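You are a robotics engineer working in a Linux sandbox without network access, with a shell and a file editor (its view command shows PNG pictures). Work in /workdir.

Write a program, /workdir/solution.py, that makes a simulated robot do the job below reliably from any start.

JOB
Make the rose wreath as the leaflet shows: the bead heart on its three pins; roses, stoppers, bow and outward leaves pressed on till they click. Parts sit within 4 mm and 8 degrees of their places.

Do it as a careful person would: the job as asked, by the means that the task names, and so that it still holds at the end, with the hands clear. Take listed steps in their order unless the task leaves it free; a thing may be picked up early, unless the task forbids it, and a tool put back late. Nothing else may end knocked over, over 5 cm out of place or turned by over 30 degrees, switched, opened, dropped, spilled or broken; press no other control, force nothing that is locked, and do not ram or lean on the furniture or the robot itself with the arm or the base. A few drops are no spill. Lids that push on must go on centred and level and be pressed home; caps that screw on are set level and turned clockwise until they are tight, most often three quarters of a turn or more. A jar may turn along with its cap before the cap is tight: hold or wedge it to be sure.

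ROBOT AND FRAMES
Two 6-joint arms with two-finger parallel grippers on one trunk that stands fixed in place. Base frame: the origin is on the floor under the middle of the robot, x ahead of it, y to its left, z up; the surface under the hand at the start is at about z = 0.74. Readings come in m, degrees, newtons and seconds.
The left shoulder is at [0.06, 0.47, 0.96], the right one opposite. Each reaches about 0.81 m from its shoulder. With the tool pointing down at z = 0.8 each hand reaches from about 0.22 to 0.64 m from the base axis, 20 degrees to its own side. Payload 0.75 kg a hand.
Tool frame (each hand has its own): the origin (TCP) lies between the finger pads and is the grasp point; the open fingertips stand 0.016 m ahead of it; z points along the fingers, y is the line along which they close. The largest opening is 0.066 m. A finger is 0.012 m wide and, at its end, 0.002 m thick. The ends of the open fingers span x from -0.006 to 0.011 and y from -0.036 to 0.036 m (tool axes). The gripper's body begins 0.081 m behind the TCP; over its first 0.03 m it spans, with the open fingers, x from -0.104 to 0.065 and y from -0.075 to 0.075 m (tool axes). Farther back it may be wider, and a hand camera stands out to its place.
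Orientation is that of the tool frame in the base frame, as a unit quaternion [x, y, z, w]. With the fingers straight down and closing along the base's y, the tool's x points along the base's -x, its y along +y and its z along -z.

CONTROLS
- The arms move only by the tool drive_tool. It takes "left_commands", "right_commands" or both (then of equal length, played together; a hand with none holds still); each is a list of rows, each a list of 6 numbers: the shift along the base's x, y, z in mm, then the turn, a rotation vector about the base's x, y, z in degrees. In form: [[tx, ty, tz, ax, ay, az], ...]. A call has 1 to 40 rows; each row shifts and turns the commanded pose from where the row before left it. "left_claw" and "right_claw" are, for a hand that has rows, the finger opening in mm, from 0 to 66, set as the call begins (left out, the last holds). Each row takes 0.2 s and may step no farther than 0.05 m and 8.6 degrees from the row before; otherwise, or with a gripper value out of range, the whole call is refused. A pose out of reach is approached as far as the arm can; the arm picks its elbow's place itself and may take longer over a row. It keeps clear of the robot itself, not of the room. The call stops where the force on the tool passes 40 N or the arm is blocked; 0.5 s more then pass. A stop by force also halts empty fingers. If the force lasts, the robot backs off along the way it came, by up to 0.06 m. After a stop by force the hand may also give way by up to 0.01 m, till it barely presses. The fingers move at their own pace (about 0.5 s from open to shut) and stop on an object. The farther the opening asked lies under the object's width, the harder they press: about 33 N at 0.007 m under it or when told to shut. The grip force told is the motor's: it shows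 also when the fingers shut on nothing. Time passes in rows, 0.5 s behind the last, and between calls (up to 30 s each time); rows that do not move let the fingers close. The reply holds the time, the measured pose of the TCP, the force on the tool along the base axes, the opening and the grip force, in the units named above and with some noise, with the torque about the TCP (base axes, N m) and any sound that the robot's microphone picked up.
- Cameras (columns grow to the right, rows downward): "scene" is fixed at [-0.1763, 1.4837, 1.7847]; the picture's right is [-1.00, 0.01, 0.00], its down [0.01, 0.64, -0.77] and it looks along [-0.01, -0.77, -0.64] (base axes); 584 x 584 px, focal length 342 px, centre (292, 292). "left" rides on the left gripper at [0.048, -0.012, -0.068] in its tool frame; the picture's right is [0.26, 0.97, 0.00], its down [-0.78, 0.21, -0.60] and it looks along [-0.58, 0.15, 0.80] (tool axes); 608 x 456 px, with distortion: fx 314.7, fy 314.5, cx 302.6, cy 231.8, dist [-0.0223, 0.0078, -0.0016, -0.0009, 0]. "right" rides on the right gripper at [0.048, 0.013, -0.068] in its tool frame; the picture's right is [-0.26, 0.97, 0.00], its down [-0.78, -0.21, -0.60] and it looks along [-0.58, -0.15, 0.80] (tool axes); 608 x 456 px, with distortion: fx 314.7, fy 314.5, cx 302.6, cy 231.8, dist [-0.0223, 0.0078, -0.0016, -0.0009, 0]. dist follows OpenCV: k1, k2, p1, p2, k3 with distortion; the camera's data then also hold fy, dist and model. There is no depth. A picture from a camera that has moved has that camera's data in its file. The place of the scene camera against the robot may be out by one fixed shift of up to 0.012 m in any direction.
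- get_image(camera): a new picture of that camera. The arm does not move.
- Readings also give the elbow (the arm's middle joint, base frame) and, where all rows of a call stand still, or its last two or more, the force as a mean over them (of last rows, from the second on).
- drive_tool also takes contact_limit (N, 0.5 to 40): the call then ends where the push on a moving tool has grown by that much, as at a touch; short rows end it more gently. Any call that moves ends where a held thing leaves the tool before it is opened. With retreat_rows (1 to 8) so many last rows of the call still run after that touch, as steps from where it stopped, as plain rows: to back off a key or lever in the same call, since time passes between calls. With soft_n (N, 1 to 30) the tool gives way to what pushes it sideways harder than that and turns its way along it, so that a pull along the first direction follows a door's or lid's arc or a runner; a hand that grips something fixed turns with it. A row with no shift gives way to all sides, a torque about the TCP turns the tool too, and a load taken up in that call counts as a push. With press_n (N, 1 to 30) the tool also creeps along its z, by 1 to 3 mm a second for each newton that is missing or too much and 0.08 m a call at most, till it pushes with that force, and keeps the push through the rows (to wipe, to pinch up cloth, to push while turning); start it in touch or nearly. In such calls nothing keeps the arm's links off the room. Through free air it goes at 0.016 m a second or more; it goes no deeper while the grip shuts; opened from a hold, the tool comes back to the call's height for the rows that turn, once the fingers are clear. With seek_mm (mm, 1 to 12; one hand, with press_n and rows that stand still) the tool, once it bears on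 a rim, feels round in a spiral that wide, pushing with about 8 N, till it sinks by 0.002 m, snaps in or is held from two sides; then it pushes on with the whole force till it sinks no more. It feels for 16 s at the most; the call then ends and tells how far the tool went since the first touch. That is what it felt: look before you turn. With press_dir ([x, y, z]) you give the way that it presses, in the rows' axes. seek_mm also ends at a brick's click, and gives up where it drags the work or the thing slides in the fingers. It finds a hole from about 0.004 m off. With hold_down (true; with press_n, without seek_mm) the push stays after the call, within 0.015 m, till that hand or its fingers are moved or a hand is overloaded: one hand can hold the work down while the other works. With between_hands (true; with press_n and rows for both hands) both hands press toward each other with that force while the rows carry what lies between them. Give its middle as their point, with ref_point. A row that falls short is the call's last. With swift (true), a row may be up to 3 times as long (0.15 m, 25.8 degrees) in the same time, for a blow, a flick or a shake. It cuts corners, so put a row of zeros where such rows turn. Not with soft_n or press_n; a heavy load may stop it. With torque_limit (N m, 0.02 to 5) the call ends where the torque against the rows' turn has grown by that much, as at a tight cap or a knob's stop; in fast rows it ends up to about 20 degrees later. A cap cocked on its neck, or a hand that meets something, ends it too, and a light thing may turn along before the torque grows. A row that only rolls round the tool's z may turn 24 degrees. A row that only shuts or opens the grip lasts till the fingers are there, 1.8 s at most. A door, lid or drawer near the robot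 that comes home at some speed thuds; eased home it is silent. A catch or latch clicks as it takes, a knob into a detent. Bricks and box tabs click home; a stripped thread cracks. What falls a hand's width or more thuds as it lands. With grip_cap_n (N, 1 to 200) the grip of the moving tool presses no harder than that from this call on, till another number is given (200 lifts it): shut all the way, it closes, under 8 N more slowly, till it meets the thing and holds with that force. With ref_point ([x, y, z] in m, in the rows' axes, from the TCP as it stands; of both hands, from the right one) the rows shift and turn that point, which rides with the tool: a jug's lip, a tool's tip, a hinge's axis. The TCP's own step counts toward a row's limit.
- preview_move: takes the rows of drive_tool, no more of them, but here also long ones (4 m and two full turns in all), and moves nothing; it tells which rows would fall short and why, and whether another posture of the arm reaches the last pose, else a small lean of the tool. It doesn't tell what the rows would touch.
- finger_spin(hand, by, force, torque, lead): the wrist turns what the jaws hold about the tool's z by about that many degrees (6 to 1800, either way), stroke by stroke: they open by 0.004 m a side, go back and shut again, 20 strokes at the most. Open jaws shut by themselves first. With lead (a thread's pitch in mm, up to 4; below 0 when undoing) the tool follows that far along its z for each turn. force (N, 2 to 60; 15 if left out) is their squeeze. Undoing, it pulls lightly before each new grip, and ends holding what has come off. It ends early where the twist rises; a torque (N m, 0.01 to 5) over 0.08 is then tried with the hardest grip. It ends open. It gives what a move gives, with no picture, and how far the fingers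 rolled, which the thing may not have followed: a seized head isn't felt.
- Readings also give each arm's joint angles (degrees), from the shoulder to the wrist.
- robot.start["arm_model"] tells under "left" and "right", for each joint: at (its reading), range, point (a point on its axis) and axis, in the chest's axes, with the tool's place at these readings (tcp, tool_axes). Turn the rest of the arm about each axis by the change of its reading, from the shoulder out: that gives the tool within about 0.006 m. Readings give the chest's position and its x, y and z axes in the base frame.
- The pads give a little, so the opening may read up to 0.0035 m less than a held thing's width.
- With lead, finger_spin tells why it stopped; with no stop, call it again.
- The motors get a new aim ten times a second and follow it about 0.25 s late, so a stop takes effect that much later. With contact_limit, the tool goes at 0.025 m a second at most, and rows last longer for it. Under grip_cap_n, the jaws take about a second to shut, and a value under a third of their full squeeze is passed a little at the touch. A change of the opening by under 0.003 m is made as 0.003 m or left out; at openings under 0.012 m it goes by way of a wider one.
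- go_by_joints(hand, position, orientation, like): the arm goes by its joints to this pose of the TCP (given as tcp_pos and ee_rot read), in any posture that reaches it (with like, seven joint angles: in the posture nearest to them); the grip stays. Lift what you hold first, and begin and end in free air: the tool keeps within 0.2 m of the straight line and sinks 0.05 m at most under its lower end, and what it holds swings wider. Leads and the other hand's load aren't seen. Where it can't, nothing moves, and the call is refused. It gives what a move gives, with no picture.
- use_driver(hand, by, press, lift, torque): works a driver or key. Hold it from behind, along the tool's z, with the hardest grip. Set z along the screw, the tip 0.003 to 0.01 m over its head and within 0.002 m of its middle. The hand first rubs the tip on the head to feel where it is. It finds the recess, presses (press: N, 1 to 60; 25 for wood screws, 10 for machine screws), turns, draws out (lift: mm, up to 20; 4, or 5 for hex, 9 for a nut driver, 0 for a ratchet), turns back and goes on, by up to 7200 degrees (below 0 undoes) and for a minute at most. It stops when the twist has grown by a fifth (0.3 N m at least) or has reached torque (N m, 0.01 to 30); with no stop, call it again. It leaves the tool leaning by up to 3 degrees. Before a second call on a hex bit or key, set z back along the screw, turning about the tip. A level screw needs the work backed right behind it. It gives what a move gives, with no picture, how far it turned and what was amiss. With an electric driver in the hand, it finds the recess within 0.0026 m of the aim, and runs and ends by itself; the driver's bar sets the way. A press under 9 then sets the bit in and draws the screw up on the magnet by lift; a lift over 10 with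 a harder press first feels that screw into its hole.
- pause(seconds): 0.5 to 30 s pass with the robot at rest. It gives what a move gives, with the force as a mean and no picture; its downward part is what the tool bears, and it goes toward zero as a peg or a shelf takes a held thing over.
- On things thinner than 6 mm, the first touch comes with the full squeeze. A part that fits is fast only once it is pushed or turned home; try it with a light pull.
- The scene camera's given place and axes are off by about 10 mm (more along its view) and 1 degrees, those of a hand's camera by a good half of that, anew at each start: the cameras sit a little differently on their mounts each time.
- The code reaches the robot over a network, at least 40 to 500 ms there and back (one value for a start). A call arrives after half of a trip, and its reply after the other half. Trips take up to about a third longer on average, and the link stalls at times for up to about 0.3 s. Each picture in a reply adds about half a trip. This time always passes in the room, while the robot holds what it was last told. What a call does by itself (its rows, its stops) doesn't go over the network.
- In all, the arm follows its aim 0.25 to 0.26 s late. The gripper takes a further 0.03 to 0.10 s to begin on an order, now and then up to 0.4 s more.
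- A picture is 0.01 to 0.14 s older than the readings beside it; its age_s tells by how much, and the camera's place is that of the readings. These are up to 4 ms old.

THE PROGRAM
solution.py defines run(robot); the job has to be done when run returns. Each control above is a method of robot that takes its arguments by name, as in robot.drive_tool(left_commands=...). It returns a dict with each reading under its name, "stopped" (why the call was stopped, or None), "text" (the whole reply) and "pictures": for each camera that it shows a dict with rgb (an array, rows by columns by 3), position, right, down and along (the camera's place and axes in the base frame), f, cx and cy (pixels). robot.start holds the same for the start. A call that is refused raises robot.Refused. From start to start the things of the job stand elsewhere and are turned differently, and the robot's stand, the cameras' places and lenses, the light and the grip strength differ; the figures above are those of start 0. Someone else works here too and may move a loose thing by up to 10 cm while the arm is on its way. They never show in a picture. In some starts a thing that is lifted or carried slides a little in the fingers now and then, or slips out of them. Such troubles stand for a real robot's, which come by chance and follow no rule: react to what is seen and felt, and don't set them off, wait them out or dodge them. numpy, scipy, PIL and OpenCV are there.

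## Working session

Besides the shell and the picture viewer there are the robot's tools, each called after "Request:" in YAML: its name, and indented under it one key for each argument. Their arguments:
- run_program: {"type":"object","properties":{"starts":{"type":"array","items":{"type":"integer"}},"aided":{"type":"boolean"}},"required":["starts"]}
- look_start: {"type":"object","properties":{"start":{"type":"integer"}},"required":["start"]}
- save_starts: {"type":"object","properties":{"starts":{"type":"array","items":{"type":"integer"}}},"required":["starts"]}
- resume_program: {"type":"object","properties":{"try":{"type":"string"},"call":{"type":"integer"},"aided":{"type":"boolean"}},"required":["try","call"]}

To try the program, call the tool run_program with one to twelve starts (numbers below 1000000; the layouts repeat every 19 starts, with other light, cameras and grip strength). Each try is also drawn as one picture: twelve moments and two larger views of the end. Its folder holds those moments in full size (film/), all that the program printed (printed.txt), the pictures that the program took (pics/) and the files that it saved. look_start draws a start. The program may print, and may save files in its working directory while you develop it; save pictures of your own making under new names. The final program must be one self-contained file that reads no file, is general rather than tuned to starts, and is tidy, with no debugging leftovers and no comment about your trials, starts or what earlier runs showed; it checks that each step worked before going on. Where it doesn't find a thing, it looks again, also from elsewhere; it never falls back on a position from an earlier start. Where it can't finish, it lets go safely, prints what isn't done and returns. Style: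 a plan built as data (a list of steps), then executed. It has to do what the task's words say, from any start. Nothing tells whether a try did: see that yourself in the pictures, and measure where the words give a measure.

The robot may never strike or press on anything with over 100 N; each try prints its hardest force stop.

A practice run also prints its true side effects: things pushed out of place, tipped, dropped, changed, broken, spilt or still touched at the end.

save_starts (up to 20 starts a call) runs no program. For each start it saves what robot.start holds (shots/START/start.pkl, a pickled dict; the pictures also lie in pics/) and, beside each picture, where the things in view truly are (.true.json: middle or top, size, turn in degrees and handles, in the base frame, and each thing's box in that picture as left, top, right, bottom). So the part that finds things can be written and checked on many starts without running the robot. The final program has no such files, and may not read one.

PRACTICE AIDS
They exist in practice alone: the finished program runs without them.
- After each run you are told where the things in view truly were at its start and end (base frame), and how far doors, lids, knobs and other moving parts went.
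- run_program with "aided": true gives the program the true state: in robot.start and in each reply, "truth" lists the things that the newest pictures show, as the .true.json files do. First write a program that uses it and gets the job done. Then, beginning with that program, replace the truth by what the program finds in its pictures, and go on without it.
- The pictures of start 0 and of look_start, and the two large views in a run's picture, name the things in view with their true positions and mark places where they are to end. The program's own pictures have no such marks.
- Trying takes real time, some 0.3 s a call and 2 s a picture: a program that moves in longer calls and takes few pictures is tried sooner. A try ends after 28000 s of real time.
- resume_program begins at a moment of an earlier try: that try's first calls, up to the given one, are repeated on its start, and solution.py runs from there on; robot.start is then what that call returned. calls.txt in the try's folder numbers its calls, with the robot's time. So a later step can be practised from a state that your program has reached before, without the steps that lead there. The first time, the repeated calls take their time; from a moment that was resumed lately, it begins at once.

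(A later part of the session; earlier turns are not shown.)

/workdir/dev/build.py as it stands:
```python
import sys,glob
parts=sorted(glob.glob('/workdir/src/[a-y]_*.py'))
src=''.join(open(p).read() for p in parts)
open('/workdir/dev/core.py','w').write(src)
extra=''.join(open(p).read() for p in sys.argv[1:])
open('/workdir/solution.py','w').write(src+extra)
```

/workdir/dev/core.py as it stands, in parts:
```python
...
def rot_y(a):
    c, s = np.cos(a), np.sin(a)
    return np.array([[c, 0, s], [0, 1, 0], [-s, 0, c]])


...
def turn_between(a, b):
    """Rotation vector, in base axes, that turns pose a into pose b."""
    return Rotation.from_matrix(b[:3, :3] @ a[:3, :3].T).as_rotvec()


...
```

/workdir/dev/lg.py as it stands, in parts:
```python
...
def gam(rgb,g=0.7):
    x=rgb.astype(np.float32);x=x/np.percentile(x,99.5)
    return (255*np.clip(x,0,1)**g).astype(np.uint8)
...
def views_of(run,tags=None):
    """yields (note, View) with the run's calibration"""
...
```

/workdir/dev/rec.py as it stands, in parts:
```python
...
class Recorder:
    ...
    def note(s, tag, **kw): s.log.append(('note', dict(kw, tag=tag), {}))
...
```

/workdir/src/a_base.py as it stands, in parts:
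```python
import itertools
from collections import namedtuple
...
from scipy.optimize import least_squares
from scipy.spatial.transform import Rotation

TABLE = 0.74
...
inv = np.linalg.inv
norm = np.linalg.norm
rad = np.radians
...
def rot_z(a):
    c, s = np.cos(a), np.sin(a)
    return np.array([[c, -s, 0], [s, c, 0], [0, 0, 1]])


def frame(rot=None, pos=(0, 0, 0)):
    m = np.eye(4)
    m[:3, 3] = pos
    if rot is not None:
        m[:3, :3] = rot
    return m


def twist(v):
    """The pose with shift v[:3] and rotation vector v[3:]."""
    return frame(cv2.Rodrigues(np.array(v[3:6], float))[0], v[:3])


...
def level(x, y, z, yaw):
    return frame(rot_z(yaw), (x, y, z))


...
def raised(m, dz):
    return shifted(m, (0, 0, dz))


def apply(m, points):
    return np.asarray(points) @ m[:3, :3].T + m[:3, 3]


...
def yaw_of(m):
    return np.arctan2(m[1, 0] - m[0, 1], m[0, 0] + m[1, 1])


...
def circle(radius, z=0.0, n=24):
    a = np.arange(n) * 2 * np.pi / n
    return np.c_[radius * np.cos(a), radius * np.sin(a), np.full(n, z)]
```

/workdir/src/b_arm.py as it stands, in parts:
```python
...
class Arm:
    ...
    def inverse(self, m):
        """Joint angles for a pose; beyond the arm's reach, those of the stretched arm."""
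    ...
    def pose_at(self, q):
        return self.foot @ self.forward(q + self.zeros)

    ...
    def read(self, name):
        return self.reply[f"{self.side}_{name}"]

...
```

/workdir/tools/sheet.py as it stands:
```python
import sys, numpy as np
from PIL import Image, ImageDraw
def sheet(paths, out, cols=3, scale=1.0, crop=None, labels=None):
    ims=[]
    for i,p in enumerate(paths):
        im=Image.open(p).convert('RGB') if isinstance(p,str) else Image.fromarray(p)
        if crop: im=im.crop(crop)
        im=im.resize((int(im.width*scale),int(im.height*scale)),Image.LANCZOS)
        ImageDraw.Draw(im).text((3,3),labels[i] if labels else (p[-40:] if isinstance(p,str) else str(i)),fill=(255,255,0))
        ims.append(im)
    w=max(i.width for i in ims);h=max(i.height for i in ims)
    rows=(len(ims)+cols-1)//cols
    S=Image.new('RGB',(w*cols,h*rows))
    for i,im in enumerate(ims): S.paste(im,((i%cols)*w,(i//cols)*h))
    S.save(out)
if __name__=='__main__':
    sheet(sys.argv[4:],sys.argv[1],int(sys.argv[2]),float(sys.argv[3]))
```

```bash
cd /workdir; cat > src/c_view.py <<'E'
# ---------------------------------------------------------------- pictures

# One finger in the tool's frame, y counted from its inner face.
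FINGER = np.array([(x, y, z) for z, xs, ys in [(16.8, (-3, 8), (0, 2.8)), (-50, (-25, 22), (5, 27)), (-60, (-25, 22), (5, 27))]
                   for x in xs for y in ys]) / 1000


def camera_pose(picture):
    axes = np.transpose([picture["right"], picture["down"], picture["along"]])
    return frame(Rotation.from_matrix(axes).as_matrix(), picture["position"])


def tints(rgb):
    """How much warmer than grey a colour is, and how much greener, whatever its brightness."""
    r, g, b = np.moveaxis(np.log(rgb + 6.0), -1, 0)
    return r - b, g - (r + b) / 2


def mat_colour(rgb):
    """The colour of the work mat: the bluest of the well-lit surfaces."""
    colours = blur(rgb.astype(np.float32), 2)[::4, ::4].reshape(-1, 3)
    warm, green = tints(colours)
    own = colours.mean(1) > 0.45 * np.percentile(colours.mean(1), 95)
    own &= warm < np.percentile(warm[own], 3) + 0.16
    own &= green < np.percentile(green[own], 10) + 0.05
    return np.median(colours[own], 0)


class View:
    """A picture of a hand camera, with the arm's joints as it was taken. The mat is grey (120) in it."""

    def __init__(self, arm, picture):
        self.arm, self.raw = arm, picture["rgb"]
        self.joints = arm.inverse(camera_pose(picture) @ inv(arm.told_mount))
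        self.opening = arm.read("grip_width")
        self.focal = np.array([picture["f"], picture["fy"]])
        self.centre = np.array([picture["cx"], picture["cy"]]) - 0.5
        self.dist = np.array(picture["dist"][:4])
        self.refresh()
        fingers = [(FINGER + (0, self.opening / 2, 0)) * (1, side, 1) for side in (1, -1)]
        self.fingers = cv2.dilate(self.cover(fingers, self.tool), disc(9))

    def refresh(self):
        self.tool = self.arm.pose_at(self.joints)
        self.camera = self.tool @ self.arm.mount

    @property
    def rgb(self):
        return self.raw * (120 / self.arm.mat_colour).astype(np.float32)

    def project(self, points, camera=None):
        camera = self.camera if camera is None else camera
        p = (np.asarray(points) - camera[:3, 3]) @ camera[:3, :3]
        x, y = (np.clip(p[..., i] / np.maximum(p[..., 2], 1e-3), -9, 9) for i in (0, 1))
        k1, k2, p1, p2 = self.dist
        r2 = np.minimum(x * x + y * y, 4)
        k = 1 + k1 * r2 + k2 * r2 * r2
        bent = [x * k + 2 * p1 * x * y + p2 * (r2 + 2 * x * x), y * k + p1 * (r2 + 2 * y * y) + 2 * p2 * x * y]
        return np.stack(bent, -1) * self.focal + self.centre

    def rays(self, pixels):
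        flat = (np.reshape(pixels, (-1, 1, 2)) - self.centre) / self.focal
        flat = cv2.undistortPoints(flat, np.eye(3), self.dist).reshape(-1, 2)
        return np.c_[flat, np.ones(len(flat))] @ self.camera[:3, :3].T

    def on_plane(self, pixels, z):
        d = self.rays(pixels)
        return self.camera[:3, 3] + d * ((z - self.camera[2, 3]) / np.minimum(d[:, 2], -1e-3))[:, None]

    def inside(self, pixels, border=3):
        size = np.array(self.raw.shape[1::-1])
        return ((pixels > border) & (pixels < size - 1 - border)).all(-1)

    def cover(self, pieces, pose):
        """Mask of the pixels that these convex pieces cover."""
        mask = np.zeros(self.raw.shape[:2], np.uint8)
        for piece in pieces:
            corners = hull(self.project(apply(pose, piece)))
            cv2.fillConvexPoly(mask, np.round(corners * 16).astype(np.int32), 1, shift=4)
        return mask

    def tinted(self, warm, green):
        """Mask of the pixels whose tints lie in these ranges."""
        smooth = blur(self.rgb, 0.9)
        w, g = tints(smooth)
        return ((warm[0] < w) & (w < warm[1]) & (green[0] < g) & (g < green[1]) & (smooth.max(2) > 38)).astype(np.float32)


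def sample(image, pixels):
    pixels = np.asarray(pixels, np.float32)
    if not pixels.size:
        return np.zeros(pixels.shape[:-1] + image.shape[2:], image.dtype)
    grid = pixels.reshape(len(pixels), -1, 2)
    values = cv2.remap(image, grid[..., 0], grid[..., 1], cv2.INTER_LINEAR, borderMode=cv2.BORDER_REPLICATE)
    return values.reshape(pixels.shape[:-1] + image.shape[2:])


def disc(size):
    return cv2.getStructuringElement(cv2.MORPH_ELLIPSE, (size, size))


def blur(image, sigma):
    return cv2.GaussianBlur(image, (0, 0), sigma)


def hull(pixels):
    return cv2.convexHull(np.asarray(pixels, np.float32))[:, 0]


E
cat > src/e_shapes.py <<'E'
# ---------------------------------------------------------------- shapes
# A shape is a list of convex pieces, each given by its corners. A part's frame lies at the mouth of its socket.

def corners(text):
    """Lists of points from millimetres: points are parted by commas, lists by semicolons."""
    return [np.array([point.split() for point in piece.split(",")], float) / 1000 for piece in text.split(";")]


def lathe(*rings):
    return np.vstack([circle(radius / 1000, z / 1000, 16) for radius, z in rings])


def both_sides(*pieces):
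    return [piece * (1, side, 1) for piece in pieces for side in (1, -1)]


ROSE = [np.vstack([petal, (0, 0, 0.014)]) for petal in corners("""
    19.1 18.9 21.9, 12 24.1 23.1, 6.7 28.9 21.8, 3 29.7 23, -1.2 28.1 25.3, -6.5 22.6 26.4;
    17.1 -20.1 26.6, 22.8 -16.5 24, 25.7 -14.2 24.2, 27.7 -11.2 26.4, 27.9 -7.3 27.3, 25 -1.4 26.8;
    -2.3 -20.9 28.4, 4.4 -20.9 34.9, 10.2 -23.8 28.1, 13.9 -23.1 27.9, 19 -18.9 26.2, 18.8 -14 27.7;
    -23.2 -1 26.9, -21.5 -7.2 29.3, -19.5 -12.2 29.1, -21.2 -15.7 20.3, -18.7 -18.5 22.9, -12 -20.9 22.2;
    -6.1 24.7 29.9, -11.8 25.8 26.5, -16.4 24 24.7, -17.1 17.8 31, -21 13.6 26.9, -23.9 7.5 28.5;
    -20.1 14.8 27.1, -23.3 9.5 27.6, -24.4 5.4 30.7, -24.6 0.2 22.4, -22.3 -5.6 27.1, -20.9 -10.8 27.8;
    21.1 -10.6 32.8, 22.5 -8.9 33.8, 27 -0.8 29.6, 27.1 2.5 29.1, 25.3 5.7 29.4, 21.8 10.7 27.4;
    20.2 6 29.6, 22.2 9.7 27.8, 18.6 19.8 22.5, 17.4 18.4 27.1, 10.4 21.1 31.7, 6.8 21.6 30.6;
    -18.8 -14.7 27.2, -15.1 -21.1 29.3, -12.5 -23.5 31.4, -8.3 -24 32.1, -3.3 -22.5 33.4, 2.1 -20.6 32.2;
    -11.2 17.1 36.7, -16.6 17.1 32.2, -23.4 9.7 27.3, -24.8 3.1 30.9, -19.1 -1.2 33.5, -16.6 -6.6 32.6;
    -1.1 -17.8 35.5, 3.9 -21.4 33.6, 10.4 -22 32.8, 14.8 -16.9 36.8, 17.7 -11.7 36.5, 16.4 -6 35.8;
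    11.5 17.8 37.7, 6.4 20.4 33.2, -0.6 21.7 32.8, -9.2 25.5 28.5, -11.5 19.5 33.8, -12.4 13.1 34.8;
    15.3 0.9 37, 10.9 11.5 37, 0.3 15.9 37, -10.3 11.5 37, -15.8 0.7 37.8, -13.8 -9.5 38.7, 0.3 -14 36.9, 10.9 -9.7 37""")]
STOPPER = [lathe((9, 0), (9, 17), (6, 20))]
SPRIG = [lathe((8, 0), (8, 16.4), (5.1, 19))] + corners("""
    4.8 2.6 4.5, 8.3 13.6 6.4, 13.7 20.8 9.5, 22.1 25 8, 31 25.3 6, 41.6 22.8 5.6, 47.6 19.2 3, 45.1 13.6 5.6,
    37.9 6.2 8.9, 29.6 1.1 11.5, 21.5 -2.5 6.3, 13.3 -2.8 6;
    4.4 -2.8 4.4, 13.4 3.1 5.9, 21.7 3.9 6, 32.4 3.9 9, 40.2 -3.1 5.8, 45.8 -12.1 5.3, 47.6 -19.3 2.9, 41.3 -21.7 5.8,
    29.3 -21.4 9.5, 21.2 -19.4 8.1, 14.5 -16.1 6.6, 9 -11.1 4.2""")
BOW = [lathe((9, 0), (9, 16), (5, 20))] + both_sides(*corners("""
    4.5 6 6, -4.5 6 6, 13 41 3, -13 41 3, 13 41 12, -13 41 12;
    -5 -1.5 3, -3 6 3, -34 25 3, -42 10 3"""))
BEAD_LINE, = corners("""
    -103.6 0, -94.9 11.7, -84 22.2, -73.2 32.6, -62.4 42.9, -51.5 53.4, -40.6 63.8, -29.7 74.2, -18.8 84.7, -8 95,
    2.9 105.5, 14.2 115.5, 26.8 123.5, 40.9 128.5, 55.6 130.7, 70.6 129.6, 84.9 125.2, 98.1 118.1, 109.4 108.1,
    118.4 96.2, 124.8 82.7, 127.9 68, 127.9 53.1, 125 38.2, 118.7 24.5, 109.8 12.5, 102.4 0""")
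BEAD_MIDDLES = np.array([(x, y, 0.009) for x, y in np.vstack([BEAD_LINE, BEAD_LINE[-2:0:-1] * (1, -1)])])
BEAD = lathe(*[(7.2 * np.cos(a), 7.2 * np.sin(a)) for a in rad([-72, -36, 0, 36, 72])])
BEADS = [BEAD + middle for middle in BEAD_MIDDLES]
FORM_LINE, = corners("""
    -141 0, -136.1 7.2, -88.9 51.9, -43.5 96, 5.5 142.9, 15 151.4, 34.1 162.2, 59.8 168.4, 89.7 166.1, 117.9 154,
    138.9 134.8, 152.1 112.9, 159.1 85.8, 157.3 56.8, 150.4 40.1, 138.3 11, 133.7 0""")
FORM = both_sides(np.array([(x, y, z) for z in (0.0062, 0.0206) for x, y in FORM_LINE]))

# How a thing looks: its shape, the ranges of its tints, the mix of red, green and blue in which it stands out,
# the height of its widest level, and in how many turns it is looked for.
Look = namedtuple("Look", "pieces warm green mix plane turns")
LOOKS = {
    "red rose": Look(ROSE, (1.0, 9), (-9, -0.55), (1, -1, 0), 0.028, 1),
    "cream rose": Look(ROSE, (0.3, 0.95), (-0.03, 0.19), (1, 0, -1), 0.028, 1),
    "pink rose": Look(ROSE, (0.26, 1.05), (-0.3, -0.035), (1, -0.3, -0.7), 0.028, 1),
    "stopper": Look(STOPPER, (0.9, 9), (-9, -0.5), (1, -1, 0), 0.011, 1),
    "leaf sprig": Look(SPRIG, (0.38, 9), (0.2, 9), (-0.4, 1, -0.6), 0.008, 24),
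    "bow": Look(BOW, (0.45, 0.9), (-0.52, -0.27), (1, -1, 0), 0.007, 36),
    "bead heart": Look(BEADS, (0.2, 0.6), (-0.06, 0.09), (1, 0, -0.6), 0.009, 120),
    "form": Look(FORM, (0.28, 9), (-9, 9), (1, 0, -1), 0.018, 72),
}


E
cat > src/f_find.py <<'E'
# ---------------------------------------------------------------- finding things

CELL = 0.002
Fit = namedtuple("Fit", "pose quality seen")
ON_BENCH = np.array([0.01, 0.01, 1e-5, 1e-4, 1e-4, 0.3])


class Area:
    """A rectangle of the bench, as a grid of cells: rows along x, columns along y."""

    def __init__(self, low, high):
        self.low = np.array(low[:2], float)
        self.points = np.stack(np.meshgrid(*[np.arange(a, b, CELL) for a, b in zip(self.low, high)], indexing="ij"), -1)

    @classmethod
    def around(cls, pos, reach):
        return cls(pos[:2] - reach, pos[:2] + reach)

    def plan(self, views, images, height):
        """The images of the views laid on a level plane: their sum, and how many show each cell."""
        total, count = 0, 0
        points = np.dstack([self.points, np.full(self.points.shape[:2], TABLE + height)]).astype(np.float32)
        for view, image in zip(views, images):
            pixels = view.project(points)
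            seen = view.inside(pixels) & (sample(view.fingers, pixels) == 0)
            seen &= norm(points - view.camera[:3, 3], axis=2) < 1.9 * (view.camera[2, 3] - TABLE - height)
            total, count = total + sample(image, pixels) * seen, count + seen
        return total, count

    def cells(self, points):
        index = np.round((np.asarray(points)[..., :2] - self.low) / CELL).astype(int)
        return tuple(np.moveaxis(np.clip(index, 0, np.array(self.points.shape[:2]) - 1), -1, 0))


def footprint(pieces, yaw):
    half = int(max(norm(piece[:, :2], axis=1).max() for piece in pieces) / CELL) + 8
    mask = np.zeros((2 * half + 1,) * 2, np.uint8)
    for piece in pieces:
        cells = hull((piece @ rot_z(yaw).T)[:, 1::-1] / CELL + half)
        cv2.fillConvexPoly(mask, np.round(cells * 16).astype(np.int32), 1, shift=4)
    return mask


@functools.cache
def stencils(kind):
    """For each turn of a thing, weights that add up its footprint and take off a band around it."""
    look, result = LOOKS[kind], []
    for yaw in np.arange(look.turns) * 2 * np.pi / look.turns:
        inner = footprint(look.pieces, yaw)
        band = cv2.dilate(inner, disc(13)) - cv2.dilate(inner, disc(3))
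        result.append((yaw, (inner / inner.sum() - band / band.sum()).astype(np.float32)))
    return result


def best_matches(area, evidence, patterns, least):
    """Poses at which one of the patterns matches the evidence best, with their scores, the best first."""
    score, yaws = np.full(evidence.shape, -1.0, np.float32), np.zeros(evidence.shape)
    for yaw, pattern in patterns:
        match = cv2.filter2D(evidence.astype(np.float32), -1, pattern, borderType=cv2.BORDER_CONSTANT)
        yaws[match > score] = yaw
        score = np.maximum(score, match)
    peaks = np.argwhere((score > least) & (score == cv2.dilate(score, disc(15))))
    found = [(score[i, j], level(*area.points[i, j], TABLE, yaws[i, j])) for i, j in peaks]
    return sorted(found, key=lambda match: -match[0])


def spot(views, kind, area, least, lift=0.0):
    """Rough poses of upright things of this kind, by colour and footprint."""
    look = LOOKS[kind]
    total, count = area.plan(views, [view.tinted(look.warm, look.green) - 0.5 for view in views], look.plane + lift)
    return [(score, raised(pose, lift)) for score, pose in best_matches(area, total / np.maximum(count, 1), stencils(kind), least)]


class Sight:
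    """A shape as one view shows it. It finds the edges of the picture next to the shape's outline."""

    def __init__(self, view, pieces, mix, hidden=0, weight=1.0):
        self.view, self.pieces, self.weight = view, pieces, weight
        self.image = blur(view.rgb @ np.float32(mix), 0.7)
        self.hidden = view.fingers | hidden

    def outline(self, pose):
        """Points of the outline that are in sight, their pixels and normals, and their share of the whole."""
        view, points, normals = self.view, [], []
        mask = np.zeros(self.image.shape, np.uint8)
        for piece in self.pieces:
            pixels = view.project(apply(pose, piece))
            a = cv2.convexHull(pixels.astype(np.float32), returnPoints=False)[:, 0]
            b = np.roll(a, -1)
            cv2.fillConvexPoly(mask, np.round(pixels[a] * 16).astype(np.int32), 1, shift=4)
            edges = pixels[b] - pixels[a]
            lengths = norm(edges, axis=1)
            ends = np.cumsum(lengths)
            along = np.arange(1.5, ends[-1], max(3, ends[-1] / 400))
            i = np.searchsorted(ends, along)
            share = ((ends[i] - along) / lengths[i])[:, None]
            points.append(piece[a[i]] * share + piece[b[i]] * (1 - share))
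            normals.append(edges[i, ::-1] * (1, -1) / lengths[i, None])
        points, normals = apply(pose, np.vstack(points)), np.vstack(normals)
        pixels = view.project(points)
        framed = view.inside(pixels, 6)
        outer = ~framed | (sample(mask, pixels + 2.2 * normals) == 0)
        seen = outer & framed & (sample(self.hidden, pixels + 3 * normals) + sample(self.hidden, pixels - 3 * normals) == 0)
        return points[seen], pixels[seen], normals[seen], seen.sum() / max(outer.sum(), 1)

    def gaps(self, pixels, normals, reach):
        """How far outward the picture's edge lies from each pixel, and whether there is one within reach."""
        steps = np.arange(-reach - 2, reach + 2.1, 0.5)
        profile = sample(self.image, pixels[:, None] + steps[:, None] * normals[:, None])
        fall, steps = profile[:, :-4] - profile[:, 4:], steps[2:-2]
        best = (fall * np.exp(-0.5 * (steps / reach) ** 2)).argmax(1)
        top = fall[np.arange(len(fall)), best]
        weights = np.clip(fall - 0.5 * top[:, None], 0, None) * (abs(steps - steps[best, None]) <= 2.5)
        return weights @ steps / (weights.sum(1) + 1e-9), (top > 3.5) & (abs(steps[best]) < reach)


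def fit(sights, pose, spread=ON_BENCH, reaches=(12, 8, 5, 3, 3), pivot=None):
    """Move a pose till the outlines lie on the pictures' edges.

    Spread tells how far it is likely to be off along and about the axes of the pivot (its own frame if none)."""
    pivot = pose if pivot is None else pivot
    rest, x = inv(pivot) @ pose, np.zeros(6)
    for reach in reaches:
        rows, misses, hits, shares = [np.eye(6)], [-x], [], []
        for sight in sights:
            points, pixels, normals, share = sight.outline(pose)
            gaps, found = sight.gaps(pixels, normals, reach)
            slopes = np.stack([((sight.view.project(points + d * 1e-5) - pixels) * normals).sum(1) * 1e5
                               for d in pivot[:3, :3].T], 1)
            levers = (points - pivot[:3, 3]) @ pivot[:3, :3] - x[:3] * spread[:3]
            weights = found * sight.weight / 2 / np.hypot(1, gaps / (0.25 * reach + 0.3))
            rows.append(np.c_[slopes, np.cross(levers, slopes)] * spread * weights[:, None])
            misses.append(gaps * weights)
            hits.append(found * np.exp(-0.5 * (gaps / 1.6) ** 2))
            shares.append(share)
        x = x + np.linalg.lstsq(np.vstack(rows), np.concatenate(misses), rcond=None)[0]
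        pose = pivot @ twist(x * spread) @ rest
    hits = np.concatenate(hits)
    return Fit(pose, hits.sum() / (len(hits) + 2), max(shares))


def fit_turned(sights, pose, spread=ON_BENCH):
    """Like fit, for a shape whose turn about its axis is unknown."""
    pose = fit(sights, pose, spread * (1, 1, 1, 1, 1, 1e-3), (16, 12, 12)).pose
    tries = [fit(sights, pose @ level(0, 0, 0, yaw), spread, (8, 4)) for yaw in rad(np.arange(0, 360, 18))]
    tries.sort(key=lambda result: -result.quality)
    return max((fit(sights, result.pose, spread, (6, 4, 3)) for result in tries[:3]), key=lambda result: result.quality)


def texture(view):
    grey = np.log(blur(view.rgb.sum(2), 1.0) + 20)
    detail = grey - blur(grey, 5)
    return np.clip(128 + 50 * detail / np.sqrt(blur(detail ** 2, 7) + 0.02 ** 2), 0, 255).astype(np.uint8)


def follow_texture(before, pieces, grip, now, spread, pivot):
    """Where a held part is in the tool's frame now, by how its markings have moved since the view before."""
    mask = cv2.erode(before.cover(pieces, before.tool @ grip) & (1 - before.fingers), disc(15))
    images = texture(before), texture(now)
    old = cv2.goodFeaturesToTrack(images[0], 90, 0.02, 7, mask=mask, blockSize=7)
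    if old is None or len(old) < 12:
        return Fit(grip, 0.0, 0.0)
    new, found, _ = cv2.calcOpticalFlowPyrLK(*images, old, None, winSize=(19, 19), maxLevel=2)
    to_part = inv(before.tool @ grip)
    eye, rays = apply(to_part, before.camera[:3, 3]), before.rays(old[:, 0]) @ to_part[:3, :3].T
    faces = ConvexHull(np.vstack(pieces)).equations
    slopes = rays @ faces[:, :3].T
    depths = np.where(slopes < 0, -(faces[:, :3] @ eye + faces[:, 3]) / np.minimum(slopes, -1e-9), 0).max(1) + 0.002
    points = apply(inv(pivot) @ grip, eye + rays * depths[:, None])

    def misses(x):
        return (now.project(apply(now.tool @ pivot @ twist(x * spread), points)) - new[:, 0]) * found

    x = np.zeros(6)
    for scale in (6.0, 1.0):
        x = least_squares(lambda x: np.r_[misses(x).ravel() / 1.5, x], x, loss="cauchy", f_scale=scale).x
    return Fit(pivot @ twist(x * spread) @ inv(pivot) @ grip, np.mean((norm(misses(x), axis=1) < 1.5) & (found[:, 0] > 0)), 1.0)


E
sed -i 's/^import itertools$/import functools\nimport itertools/; s/^from scipy.spatial.transform/from scipy.spatial import ConvexHull\nfrom scipy.spatial.transform/' src/a_base.py
python3 dev/build.py; cd dev; cat > an20.py <<'E'
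from lg import *
import time
np.set_printoptions(precision=1)
for run in ['009_start3','009_start6','006_start5']:
    V,arms,form=views_of(run,('survey',));area=Area((0.15,-0.55),(0.8,0.75));t0=time.time()
    for kind in LOOKS:
        look=LOOKS[kind]
        if kind in('form','bead heart'):
            m=spot(V,kind,area,0.1)[:2];r=fit([Sight(v,look.pieces,look.mix) for v in V],m[0][1])
            print(kind,[(round(s,2),p[:2,3]*1e3,round(np.degrees(yaw_of(p)))) for s,p in m],r.pose[:2,3]*1e3,round(r.quality,2),form[:2,3]*1e3);continue
        found=[]
        for v in V:
            for s,p in spot([v],kind,area,0.42):
                S=[Sight(v,look.pieces,look.mix)];r=fit(S,p,reaches=(5,4,3))
                found.append((r.pose[:2,3]*1e3,s,r.quality,r.seen))
        cl=[]
        for f in sorted(found,key=lambda f:-f[1]):
            for c in cl:
                if norm(c[0][0]-f[0])<20: c.append(f);break
            else: cl.append([f])
        print(kind,' | '.join(f"{c[0][0].round()} s{c[0][1]:.2f} q{c[0][2]:.2f} n{len(c)}" for c in cl[:9]))
    print(time.time()-t0)
E
python3 an20.py
```

```text
red rose [ 295. -313.] s0.84 q0.56 n2 | [ 382. -378.] s0.81 q0.46 n2 | [ 344. -530.] s0.61 q0.34 n1
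cream rose [ 533. -181.] s0.83 q0.50 n3 | [ 255. -229.] s0.82 q0.43 n2 | [ 434. -141.] s0.81 q0.46 n3 | [766. 295.] s0.65 q0.32 n1 | [ 654. -486.] s0.63 q0.56 n1 | [776. 423.] s0.60 q0.34 n1 | [639. 383.] s0.58 q0.36 n1 | [439. 216.] s0.53 q0.38 n3 | [442. -70.] s0.53 q0.43 n2
pink rose [ 517. -293.] s0.91 q0.94 n3 | [ 444. -222.] s0.89 q0.69 n4 | [ 265. -140.] s0.88 q0.94 n2 | [ 604. -278.] s0.87 q0.61 n3 | [ 640. -175.] s0.87 q0.74 n4 | [ 345. -163.] s0.83 q0.58 n1 | [ 479. -524.] s0.71 q0.27 n1 | [440. -19.] s0.43 q0.30 n1 | [ 459. -503.] s0.43 q0.59 n1
stopper [551. 284.] s0.87 q0.67 n3 | [657. 336.] s0.85 q0.71 n3 | [579. 237.] s0.84 q0.64 n3 | [ 333. -529.] s0.58 q0.44 n1 | [ 286. -305.] s0.53 q0.38 n2 | [ 378. -365.] s0.53 q0.63 n2 | [ 315. -296.] s0.50 q0.54 n2 | [ 384. -398.] s0.50 q0.47 n2 | [ 291. -328.] s0.48 q0.61 n3
leaf sprig [641. 529.] s0.82 q0.90 n3 | [553. 431.] s0.81 q0.90 n3 | [289. 195.] s0.80 q0.88 n2 | [334. 408.] s0.80 q0.92 n2 | [649. 568.] s0.79 q0.41 n3 | [616. 556.] s0.79 q0.54 n3 | [360. 381.] s0.78 q0.49 n2 | [584. 412.] s0.76 q0.46 n3 | [373. 414.] s0.74 q0.35 n2
bow [289. -26.] s0.84 q0.85 n2 | [698. 170.] s0.49 q0.49 n1
bead heart [(np.float32(0.87), array([358., 414.]), 0), (np.float32(0.38), array([408., 436.]), -132)] [357.9 412.7] 0.95 [386.8  75.2]
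form [(np.float32(0.82), array([386.,  76.]), 0), (np.float32(0.58), array([446.,  72.]), 135)] [388.   75.1] 0.9 [386.8  75.2]
9.505596160888672
red rose [ 590. -174.] s0.83 q0.92 n3 | [ 302. -330.] s0.81 q0.50 n2 | [ 325. -539.] s0.57 q0.38 n1
cream rose [ 479. -238.] s0.84 q0.93 n4 | [ 565. -262.] s0.81 q0.57 n4 | [ 341. -265.] s0.78 q0.92 n2 | [779. 402.] s0.57 q0.34 n1 | [646. 367.] s0.57 q0.39 n1 | [ 626. -518.] s0.56 q0.52 n1 | [443. -82.] s0.55 q0.33 n4 | [270.  58.] s0.54 q0.38 n2 | [430. 202.] s0.50 q0.31 n3
pink rose [ 494. -361.] s0.89 q0.52 n3 | [ 264. -237.] s0.87 q0.58 n2 | [ 641. -332.] s0.87 q0.59 n2 | [ 392. -355.] s0.87 q0.51 n2 | [ 394. -179.] s0.85 q0.46 n1 | [ 306. -158.] s0.85 q0.56 n1 | [ 456. -528.] s0.71 q0.28 n2
stopper [532. 434.] s0.88 q0.67 n3 | [322. 395.] s0.86 q0.65 n2 | [627.  45.] s0.73 q0.67 n3 | [ 586. -168.] s0.68 q0.33 n4 | [ 315. -538.] s0.57 q0.43 n1 | [ 289. -328.] s0.53 q0.40 n2 | [ 350. -541.] s0.51 q0.30 n1 | [ 629. -180.] s0.50 q0.39 n3 | [ 318. -312.] s0.49 q0.61 n1
leaf sprig [279. 203.] s0.87 q0.92 n2 | [234. 321.] s0.84 q0.87 n2 | [551. 506.] s0.82 q0.92 n3 | [605. 262.] s0.80 q0.92 n3 | [583. 232.] s0.78 q0.65 n3 | [579. 533.] s0.77 q0.40 n3 | [296. 236.] s0.77 q0.39 n2 | [268. 343.] s0.77 q0.44 n2 | [545. 544.] s0.76 q0.47 n3
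bow [257. -14.] s0.86 q0.87 n2 | [753. 196.] s0.51 q0.54 n1
bead heart [(np.float32(0.88), array([362., 402.]), 0), (np.float32(0.39), array([414., 380.]), 132)] [361.9 402.7] 0.92 [383.4  64.5]
form [(np.float32(0.85), array([382.,  64.]), 0), (np.float32(0.64), array([442.,  78.]), -135)] [384.1  64.5] 0.85 [383.4  64.5]
9.050322532653809
red rose [ 246. -338.] s0.85 q0.55 n2 | [ 434. -274.] s0.83 q0.65 n3 | [ 328. -536.] s0.60 q0.31 n2
cream rose [ 349. -401.] s0.81 q0.67 n4 | [ 344. -196.] s0.76 q0.59 n3 | [ 253. -159.] s0.75 q0.51 n2 | [763. 309.] s0.64 q0.29 n2 | [775. 408.] s0.62 q0.37 n3 | [634. 381.] s0.60 q0.34 n3 | [511. 156.] s0.55 q0.33 n4 | [464. -74.] s0.54 q0.35 n3 | [265.  58.] s0.52 q0.33 n1
pink rose [ 591. -339.] s0.91 q0.87 n4 | [ 544. -230.] s0.88 q0.93 n6 | [ 455. -370.] s0.88 q0.59 n4 | [ 346. -287.] s0.87 q0.65 n4 | [ 250. -238.] s0.87 q0.59 n2 | [ 459. -151.] s0.86 q0.59 n5 | [ 462. -527.] s0.66 q0.20 n2 | [ 445. -507.] s0.58 q0.43 n1 | [469. 131.] s0.47 q0.24 n1
stopper [552. 428.] s0.89 q0.66 n4 | [428. 388.] s0.88 q0.68 n3 | [588. 148.] s0.81 q0.59 n6 | [ 451. -293.] s0.59 q0.40 n5 | [ 318. -533.] s0.58 q0.46 n2 | [ 452. -266.] s0.58 q0.61 n4 | [ 433. -272.] s0.54 q0.60 n3 | [ 232. -338.] s0.52 q0.58 n2 | [ 341. -527.] s0.52 q0.38 n3
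leaf sprig [567. 336.] s0.84 q0.93 n6 | [221. 328.] s0.84 q0.84 n2 | [231. 179.] s0.83 q0.88 n3 | [546. 526.] s0.82 q0.93 n4 | [542. 364.] s0.79 q0.54 n6 | [256. 344.] s0.77 q0.44 n2 | [256. 312.] s0.76 q0.24 n2 | [260. 149.] s0.75 q0.27 n3 | [563. 561.] s0.75 q0.37 n4
bow [297. -39.] s0.85 q0.87 n4 | [704. 183.] s0.51 q0.56 n2
bead heart [(np.float32(0.88), array([340., 422.]), 3), (np.float32(0.38), array([392., 402.]), 135)] [340.3 421.2] 0.93 [380.4  68.3]
form [(np.float32(0.87), array([380.,  68.]), 0), (np.float32(0.65), array([438.,  64.]), 135)] [381.6  68.2] 0.86 [380.4  68.3]
13.791630029678345
```

```bash
cd /workdir; cat > src/b_arm.py <<'E'
# ---------------------------------------------------------------- arms

class Arm:
    """One arm: its kinematics, their calibration, and motion that allows for soft joints with friction.

    Joint vectors q are the motors' readings: pan, shoulder, elbow, roll, pitch, spin.
    Poses are true ones unless a name says otherwise."""

    UPPER, CRANK, FORE, HAND = np.hypot(0.3, 0.05955), np.arctan2(0.05955, 0.3), 0.3, 0.1997
    LOW, HIGH = rad([-170, -100, 22, -120, 12, -170]), rad([170, 68, 172, 120, 122, 170])
    PLAY = rad([0.21, 0.62, 0.42, 0.08, 0.04, 0.22])
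    STIFFNESS = np.array([43, 265, 227, 10.4, 37, 10.4])

    def __init__(self, robot, side):
        self.robot, self.side, self.reply = robot, side, robot.start
        model = robot.start["arm_model"][side]
        self.shoulder = np.array(robot.start["chest position"]) + model["point"][1]
        told = frame(Rotation.from_matrix(np.transpose(model["tool_axes"])).as_matrix(), robot.start[side + "_tcp_pos"])
        self.told_mount = inv(told) @ camera_pose(robot.start["pictures"][side])
        self.mat_colour = mat_colour(robot.start["pictures"][side]["rgb"])
        self.play, self.sent, self.sounds = np.zeros(6), None, ""
        self.set_errors(np.zeros(18))

    def set_errors(self, errors):
        """Camera mount (6), joint zeros (6) and the place of the arm's foot (6)."""
        self.errors = errors
        self.mount = twist(np.r_[errors[:3], 0, 0, 0]) @ self.told_mount @ twist(np.r_[0, 0, 0, errors[3:6]])
        self.zeros = errors[6:12]
        self.foot = frame(pos=self.shoulder) @ twist(errors[12:]) @ frame(pos=-self.shoulder)

    def forward(self, q):
        upper = rot_z(q[0]) @ rot_y(q[1])
        fore = upper @ rot_y(q[2])
        tool = fore @ rot_z(q[3]) @ rot_y(q[4]) @ rot_z(q[5])
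        reach = upper @ [np.sin(self.CRANK), 0, np.cos(self.CRANK)] * self.UPPER + fore[:, 2] * self.FORE
        return frame(tool, self.shoulder + reach + tool[:, 2] * self.HAND)

    def inverse(self, m):
        """Joint angles for a pose or an array of poses; beyond the arm's reach, those of the stretched arm."""
        x, y, z = np.moveaxis(m[..., :3, 3] - m[..., :3, 2] * self.HAND - self.shoulder, -1, 0)
        bend = np.arccos(np.clip((x * x + y * y + z * z - self.UPPER ** 2 - self.FORE ** 2) / (2 * self.UPPER * self.FORE), -1, 1))
        pan = np.arctan2(y, x)
        slope = np.arctan2(np.hypot(x, y), z) + np.arctan2(self.UPPER * np.sin(bend), self.FORE + self.UPPER * np.cos(bend))
        along = np.stack([np.cos(pan) * np.sin(slope), np.sin(pan) * np.sin(slope), np.cos(slope)], -1)
        across = np.stack([-np.sin(pan), np.cos(pan), 0 * pan], -1)
        r = np.stack([np.cross(across, along), across, along], -2) @ m[..., :3, :3]
        return np.stack([pan, slope - bend - self.CRANK, bend + self.CRANK, np.arctan2(r[..., 1, 2], r[..., 0, 2]),
                         np.arccos(np.clip(r[..., 2, 2], -1, 1)), np.arctan2(r[..., 2, 1], -r[..., 2, 0])], -1)

    def pose_at(self, q):
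        return self.foot @ self.forward(q + self.zeros)

    def joints_for(self, m):
        return self.inverse(inv(self.foot) @ m) - self.zeros

    def margin(self, m):
        """How far the joints stay from their limits at this pose, in radians."""
        q = self.joints_for(m)
        return np.minimum(q - self.LOW, self.HIGH - q).min(-1)

    def jacobian(self, q, point):
        """How a point that rides with the tool moves, and how the tool turns, with each joint."""
        here = self.pose_at(q)
        steps = [self.pose_at(q + d) for d in np.eye(6) * 1e-5]
        return np.array([np.r_[apply(m, point) - apply(here, point), turn_between(here, m)] for m in steps]).T / 1e-5

    def bearing(self, pos):
        return np.arctan2(pos[1] - self.shoulder[1], pos[0] - self.shoulder[0])

    def read(self, name):
        return self.reply[f"{self.side}_{name}"]

    @property
    def joints(self):
        return self.inverse(frame(Rotation.from_quat(self.read("ee_rot")).as_matrix(), self.read("tcp_pos")))

    @property
    def pose(self):
        return self.pose_at(self.joints)

    def look(self):
        self.reply = self.robot.get_image(camera=self.side)
        return View(self, self.reply["pictures"][self.side])

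    def send(self, commands, rest=2, claw=None):
        """Command these joint angles row by row. Returns why the call was stopped, if it was."""
        rows, last = [], self.sent
        for q in commands:
            a, b = self.forward(last), self.forward(q)
            n = int(max(norm(b[:3, 3] - a[:3, 3]) / 0.045, norm(turn_between(a, b)) / rad(8), abs(q - last).max() / rad(12))) + 1
            poses = [self.forward(step) for step in np.linspace(last, q, n + 1)]
            rows += [np.r_[(b[:3, 3] - a[:3, 3]) * 1000, np.degrees(turn_between(a, b))].tolist() for a, b in zip(poses, poses[1:])]
            last = q
        rows += [[0.0] * 6] * rest
        self.sent = last
        options = {} if claw is None else {self.side + "_claw": float(min(claw, 0.066) * 1000)}
        for first in range(0, len(rows), 40):
            self.reply = self.robot.drive_tool(**{self.side + "_commands": rows[first:first + 40]}, **options)
            self.sounds += str(self.reply.get("heard") or "")
            if self.reply["stopped"]:
                self.sent, self.play = self.joints, np.zeros(6)
                break
        return self.reply["stopped"]

    def follow(self, path, **options):
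        """From free air, go through these joint angles. Each joint is led by its friction's play."""
        at, commands = self.joints, []
        self.sent = at + self.play
        for q in path:
            moves = abs(q - at) > rad(0.04)
            self.play, at = np.where(moves, np.sign(q - at) * self.PLAY, self.play), np.where(moves, q, at)
            commands.append(at + self.play)
        return self.send(commands, **options)

    def line(self, start, end, step):
        """Joint angles along a straight line between two poses."""
        q0, q1 = self.joints_for(start), self.joints_for(end)
        n = int(max(norm(end[:3, 3] - start[:3, 3]) / step, abs(q1 - q0).max() / rad(7))) + 1
        return [self.joints_for(frame(self.pose_at(q0 + (q1 - q0) * t)[:3, :3], start[:3, 3] * (1 - t) + end[:3, 3] * t))
                for t in np.arange(1, n + 1) / n]

    def glide(self, pose, step=0.02, **options):
        return self.follow(self.line(self.pose, pose, step), **options)

    def steer(self, pose, point):
        """Joint angles that bring a point of the tool to where it is in this pose, with elbow and roll left alone."""
        q, used = self.joints, [0, 1, 4, 5]
        for _ in range(2):
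            here = self.pose_at(q)
            miss = np.r_[apply(pose, point) - apply(here, point), turn_between(here, pose)[2]]
            q[used] += np.linalg.solve(self.jacobian(q, point)[np.ix_([0, 1, 2, 5], used)], miss)
        return q

    def nudge(self, pose, point, **options):
        q = self.steer(pose, point)
        rows = int(norm(apply(pose, point) - apply(self.pose, point)) / 0.005) + 1
        return self.follow(np.linspace(self.joints, q, rows + 1)[1:], **options)

    def load(self, point, force):
        """How far the commands have to lead the joints for this point of the tool to push down with a force."""
        return -force * self.jacobian(self.joints, point)[2] / self.STIFFNESS


E
python3 dev/build.py; cd dev; python3 - <<'E'
from lg import *
log,arms=load('008_start2');a=arms['right']
rng=np.random.default_rng(0)
for k in range(3):
    q=a.joints+rng.normal(0,0.3,6);print(abs(a.inverse(a.forward(q))-q).max())
print(a.inverse(np.array([a.forward(q)]*3)).shape)
r=[r for n,kw,r in log if r.get('heard')];print(r[0]['heard'],[k for k in r[0]]);print(r[0]['text'][-300:])
r=[r for n,kw,r in log if n=='get_image'][0];print([k for k in r],r['stopped'],r['pictures']['left'].keys())
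V,arms,form=views_of('008_start2',('open','shut','held','hover','down','pressed'))
ref=None
for v in V:
    tag=v.note['tag'];look=LOOKS['pink rose']
    if tag in('open','shut'):
        p=level(*v.note['p'],0);S=[Sight(v,ROSE,(1,0,-1))];r=fit_turned(S,p);grip=inv(v.tool)@r.pose;ref=v
        print(tag,(r.pose[:3,3]*1e3).round(1),np.degrees(yaw_of(r.pose)).round(1),round(r.quality,2),round(r.seen,2),'grip',(grip[:3,3]*1e3).round(1));g2=grip;continue
    piv=frame(pos=(0.0025,0,0.01));sp=np.r_[0.003,0.001,0.003,0.03,0.15,0.03]
    r=follow_texture(ref,ROSE,grip,v,sp,piv)
    s=fit([Sight(v,ROSE,(1,0,-1))],v.tool@g2,sp,pivot=v.tool@piv);g2=inv(v.tool)@s.pose
    f=lambda g:f"{((g-grip)[:3,3]*1e3).round(1)} {np.degrees(turn_between(grip,g)).round(1)}"
    print('   ',tag,'LK',f(r.pose),round(r.quality,2),'SIL',f(g2),round(s.quality,2))
E
```

```text
2.220446049250313e-16
6.661338147750939e-16
2.220446049250313e-16
(3, 6)
snap ['stopped', 'text', 'clock', 'left_tcp_pos', 'left_ee_rot', 'left_ft_force', 'left_mean force', 'left_wrist_torque', 'left_grip_width', 'left_grasp_force', 'left_joint angles', 'left_elbow', 'right_tcp_pos', 'right_ee_rot', 'right_ft_force', 'right_mean force', 'right_wrist_torque', 'right_grip_width', 'right_grasp_force', 'right_joint angles', 'right_elbow', "right joints allow a turn about the tool's z of", 'chest position', 'chest axes', 'heard', 'truth', 'pictures']
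32.5
right_joint angles: [51.0, 51.8, 0.0, 58.4, -1.2, 62.0, 2.6]
right_elbow: [0.2319, -0.258, 1.099]
right joints allow a turn about the tool's z of: [170.0, -170.0]
chest position: [-0.0002, -0.0001, 0.9599]
chest axes: [[1.0, 0.0, 0.0003], [0.0, 1.0, 0.0001], [-0.0003, -0.0001, 1.0]]
heard: snap
['stopped', 'text', 'taken', 'truth', 'pictures'] None dict_keys(['position', 'right', 'down', 'along', 'f', 'cx', 'cy', 'fy', 'dist', 'model', 'age_s', 'rgb'])
open [ 368.  -177.4  740. ] -179.9 0.04 0.9 grip [ 5.4 -0.4 27. ]
shut [ 366.9 -178.3  740. ] 2.7 0.07 0.56 grip [ 5.1  0.  26.2]
    held LK [1.8 0.2 1.5] [ 0.   3.7 -0.1] 0.04 SIL [-1.8  0.2  0.8] [-0.7 -2.1  1. ] 0.16
    hover LK [ 3.5 -1.4  8.9] [-0.  10.7 -0.4] 0.11 SIL [ 1.3 -0.4  0.5] [-1.6  2.2  1.6] 0.12
    down LK [ 0.5  0.4 -0.9] [ 0.5  0.8 -3.6] 0.04 SIL [ 0.1 -0.7  1. ] [-1.8  0.2  1.3] 0.09
    pressed LK [ 7.   0.5 -1.6] [-1.4  7.7  3.9] 0.15 SIL [ 0.5 -0.6  0.8] [-1.6  1.4  1.7] 0.09
    pressed LK [11.3  0.7 -2.6] [-0.6 13.8  6.6] 0.11 SIL [-1.  -0.9  0.9] [-2.1  0.2  1.8] 0.06
    pressed LK [14.9  1.3 -8.1] [ 0.3 18.5 -0.3] 0.04 SIL [ 0.4 -1.   0.2] [-2.2  3.   2.3] 0.09
    pressed LK [11.8 -0.3 -1.4] [-0.  17.3 -0.7] 0.11 SIL [ 0.7 -0.7  0. ] [-1.5  2.4  2.7] 0.08
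open [ 329.4 -347.9  740. ] -33.4 0.33 0.92 grip [ 7.6 -0.2 30.7]
shut [ 326.7 -345.4  740. ] -123.9 0.39 0.63 grip [ 8.6  2.  30.5]
    held LK [-0.7  0.   0.3] [-0.1 -0.8  0.1] 0.89 SIL [-0.4 -0.4  0.8] [ 0.6 -0.3 -0.6] 0.37
    hover LK [ 0.2 -0.2  0.4] [0.1 0.5 0.4] 0.58 SIL [0.8 1.  2.8] [-1.2  3.2 -0.1] 0.31
    down LK [ 2.8 -8.1 -3.9] [13.3  3.4 -6.5] 0.04 SIL [1.6 2.1 0.4] [-1.   5.3 -0.1] 0.25
    pressed LK [-3.5  1.9 -5. ] [ -5.9 -10.4  -0.3] 0.14 SIL [ 1.1  2.5 -1.4] [-0.9  4.2 -0.2] 0.28
    pressed LK [ 1.7  2.9 -4.5] [-7.1 -1.7  1.5] 0.09 SIL [-0.8  2.  -2.1] [-0.1  0.6 -0.1] 0.4
    pressed LK [ 1.4  3.6 -4.3] [-8.7 -2.7 -1.4] 0.12 SIL [-3.3  0.3 -1. ] [ 1.5 -2.8  1.3] 0.4
    pressed LK [ 3.8  6.3 -7.1] [-12.8   0.3   1.5] 0.09 SIL [-6.3  0.4  0.3] [ 0.9 -6.8  2.9] 0.42
open [ 254.4 -207.8  740. ] -1.5 0.4 1.0 grip [ 6.9  2.  34.6]
shut [ 256.8 -210.1  740. ] 178.7 0.81 0.67 grip [ 8.3 -0.9 34.4]
    held LK [ 1.1 -0.1 -0.5] [0.3 1.3 0.2] 0.74 SIL [0.2 1.  0.1] [-1.9  0.4 -0.6] 0.82
    hover LK [-0.8  0.   0.4] [-0.1 -0.9  0. ] 0.53 SIL [-0.5  0.5  1. ] [-2.1 -0.2 -0.2] 0.5
    down LK [-1.4  0.1  0.2] [-0.  -2.2  0. ] 0.48 SIL [1.6 0.6 1.7] [-1.7  3.5 -0.3] 0.57
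    pressed LK [-0.7  0.6 -0.3] [-0.8 -1.4 -0.4] 0.56 SIL [1.9 0.7 1.6] [-1.5  4.  -0.5] 0.56
    pressed LK [-1.6  0.2 -0.6] [ 0.  -2.5 -0.8] 0.53 SIL [2.1 0.2 1.3] [-0.6  4.5 -0.5] 0.58
    pressed LK [-1.1  0.5 -0.8] [-0.3 -1.6 -1.1] 0.43 SIL [ 2.3 -0.1  1.1] [-0.   5.  -0.4] 0.59
    pressed LK [ 0.5  1.1 -2.6] [-0.9  0.  -1. ] 0.44 SIL [ 2.4 -0.  -0.1] [ 0.1  4.8 -0.2] 0.57
```

```bash
cd /workdir/dev; cat >> lg.py <<'E'
def overlay(v,pieces,pose,im=None,col=(0,0,255),s=1.5):
    if im is None: im=cv2.resize(gam(v.rgb,0.7),None,fx=s,fy=s,interpolation=cv2.INTER_CUBIC)
    for u in Sight(v,pieces,(1,0,0)).outline(pose)[1]: cv2.circle(im,tuple(int(x) for x in ((u+0.5)*s-0.5)*16),12,col,-1,cv2.LINE_AA,4)
    return im
def crop(im,v,p,half,s=1.5):
    c=np.clip((v.project(p)*s).astype(int),-200,1100)+600;h=int(half*s);return np.pad(im,((600,900),(600,900),(0,0)))[c[1]-h:c[1]+h,c[0]-h:c[0]+h]
E
python3 - <<'E'
from lg import *
V,arms,form=views_of('008_start2',('pre','open','shut','held'))
ims=[]
for v in V:
    tag=v.note['tag']
    if tag!='held': p=level(*v.note['p'],0);S=[Sight(v,ROSE,(1,0,-1))];r=fit_turned(S,p);pose=r.pose;grip=inv(v.tool)@pose
    else: pose=v.tool@grip
    ims.append(crop(overlay(v,ROSE,pose),v,apply(pose,[0,0,0.03]),125))
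grid(ims,4)
E
```

```text
(no output)
```

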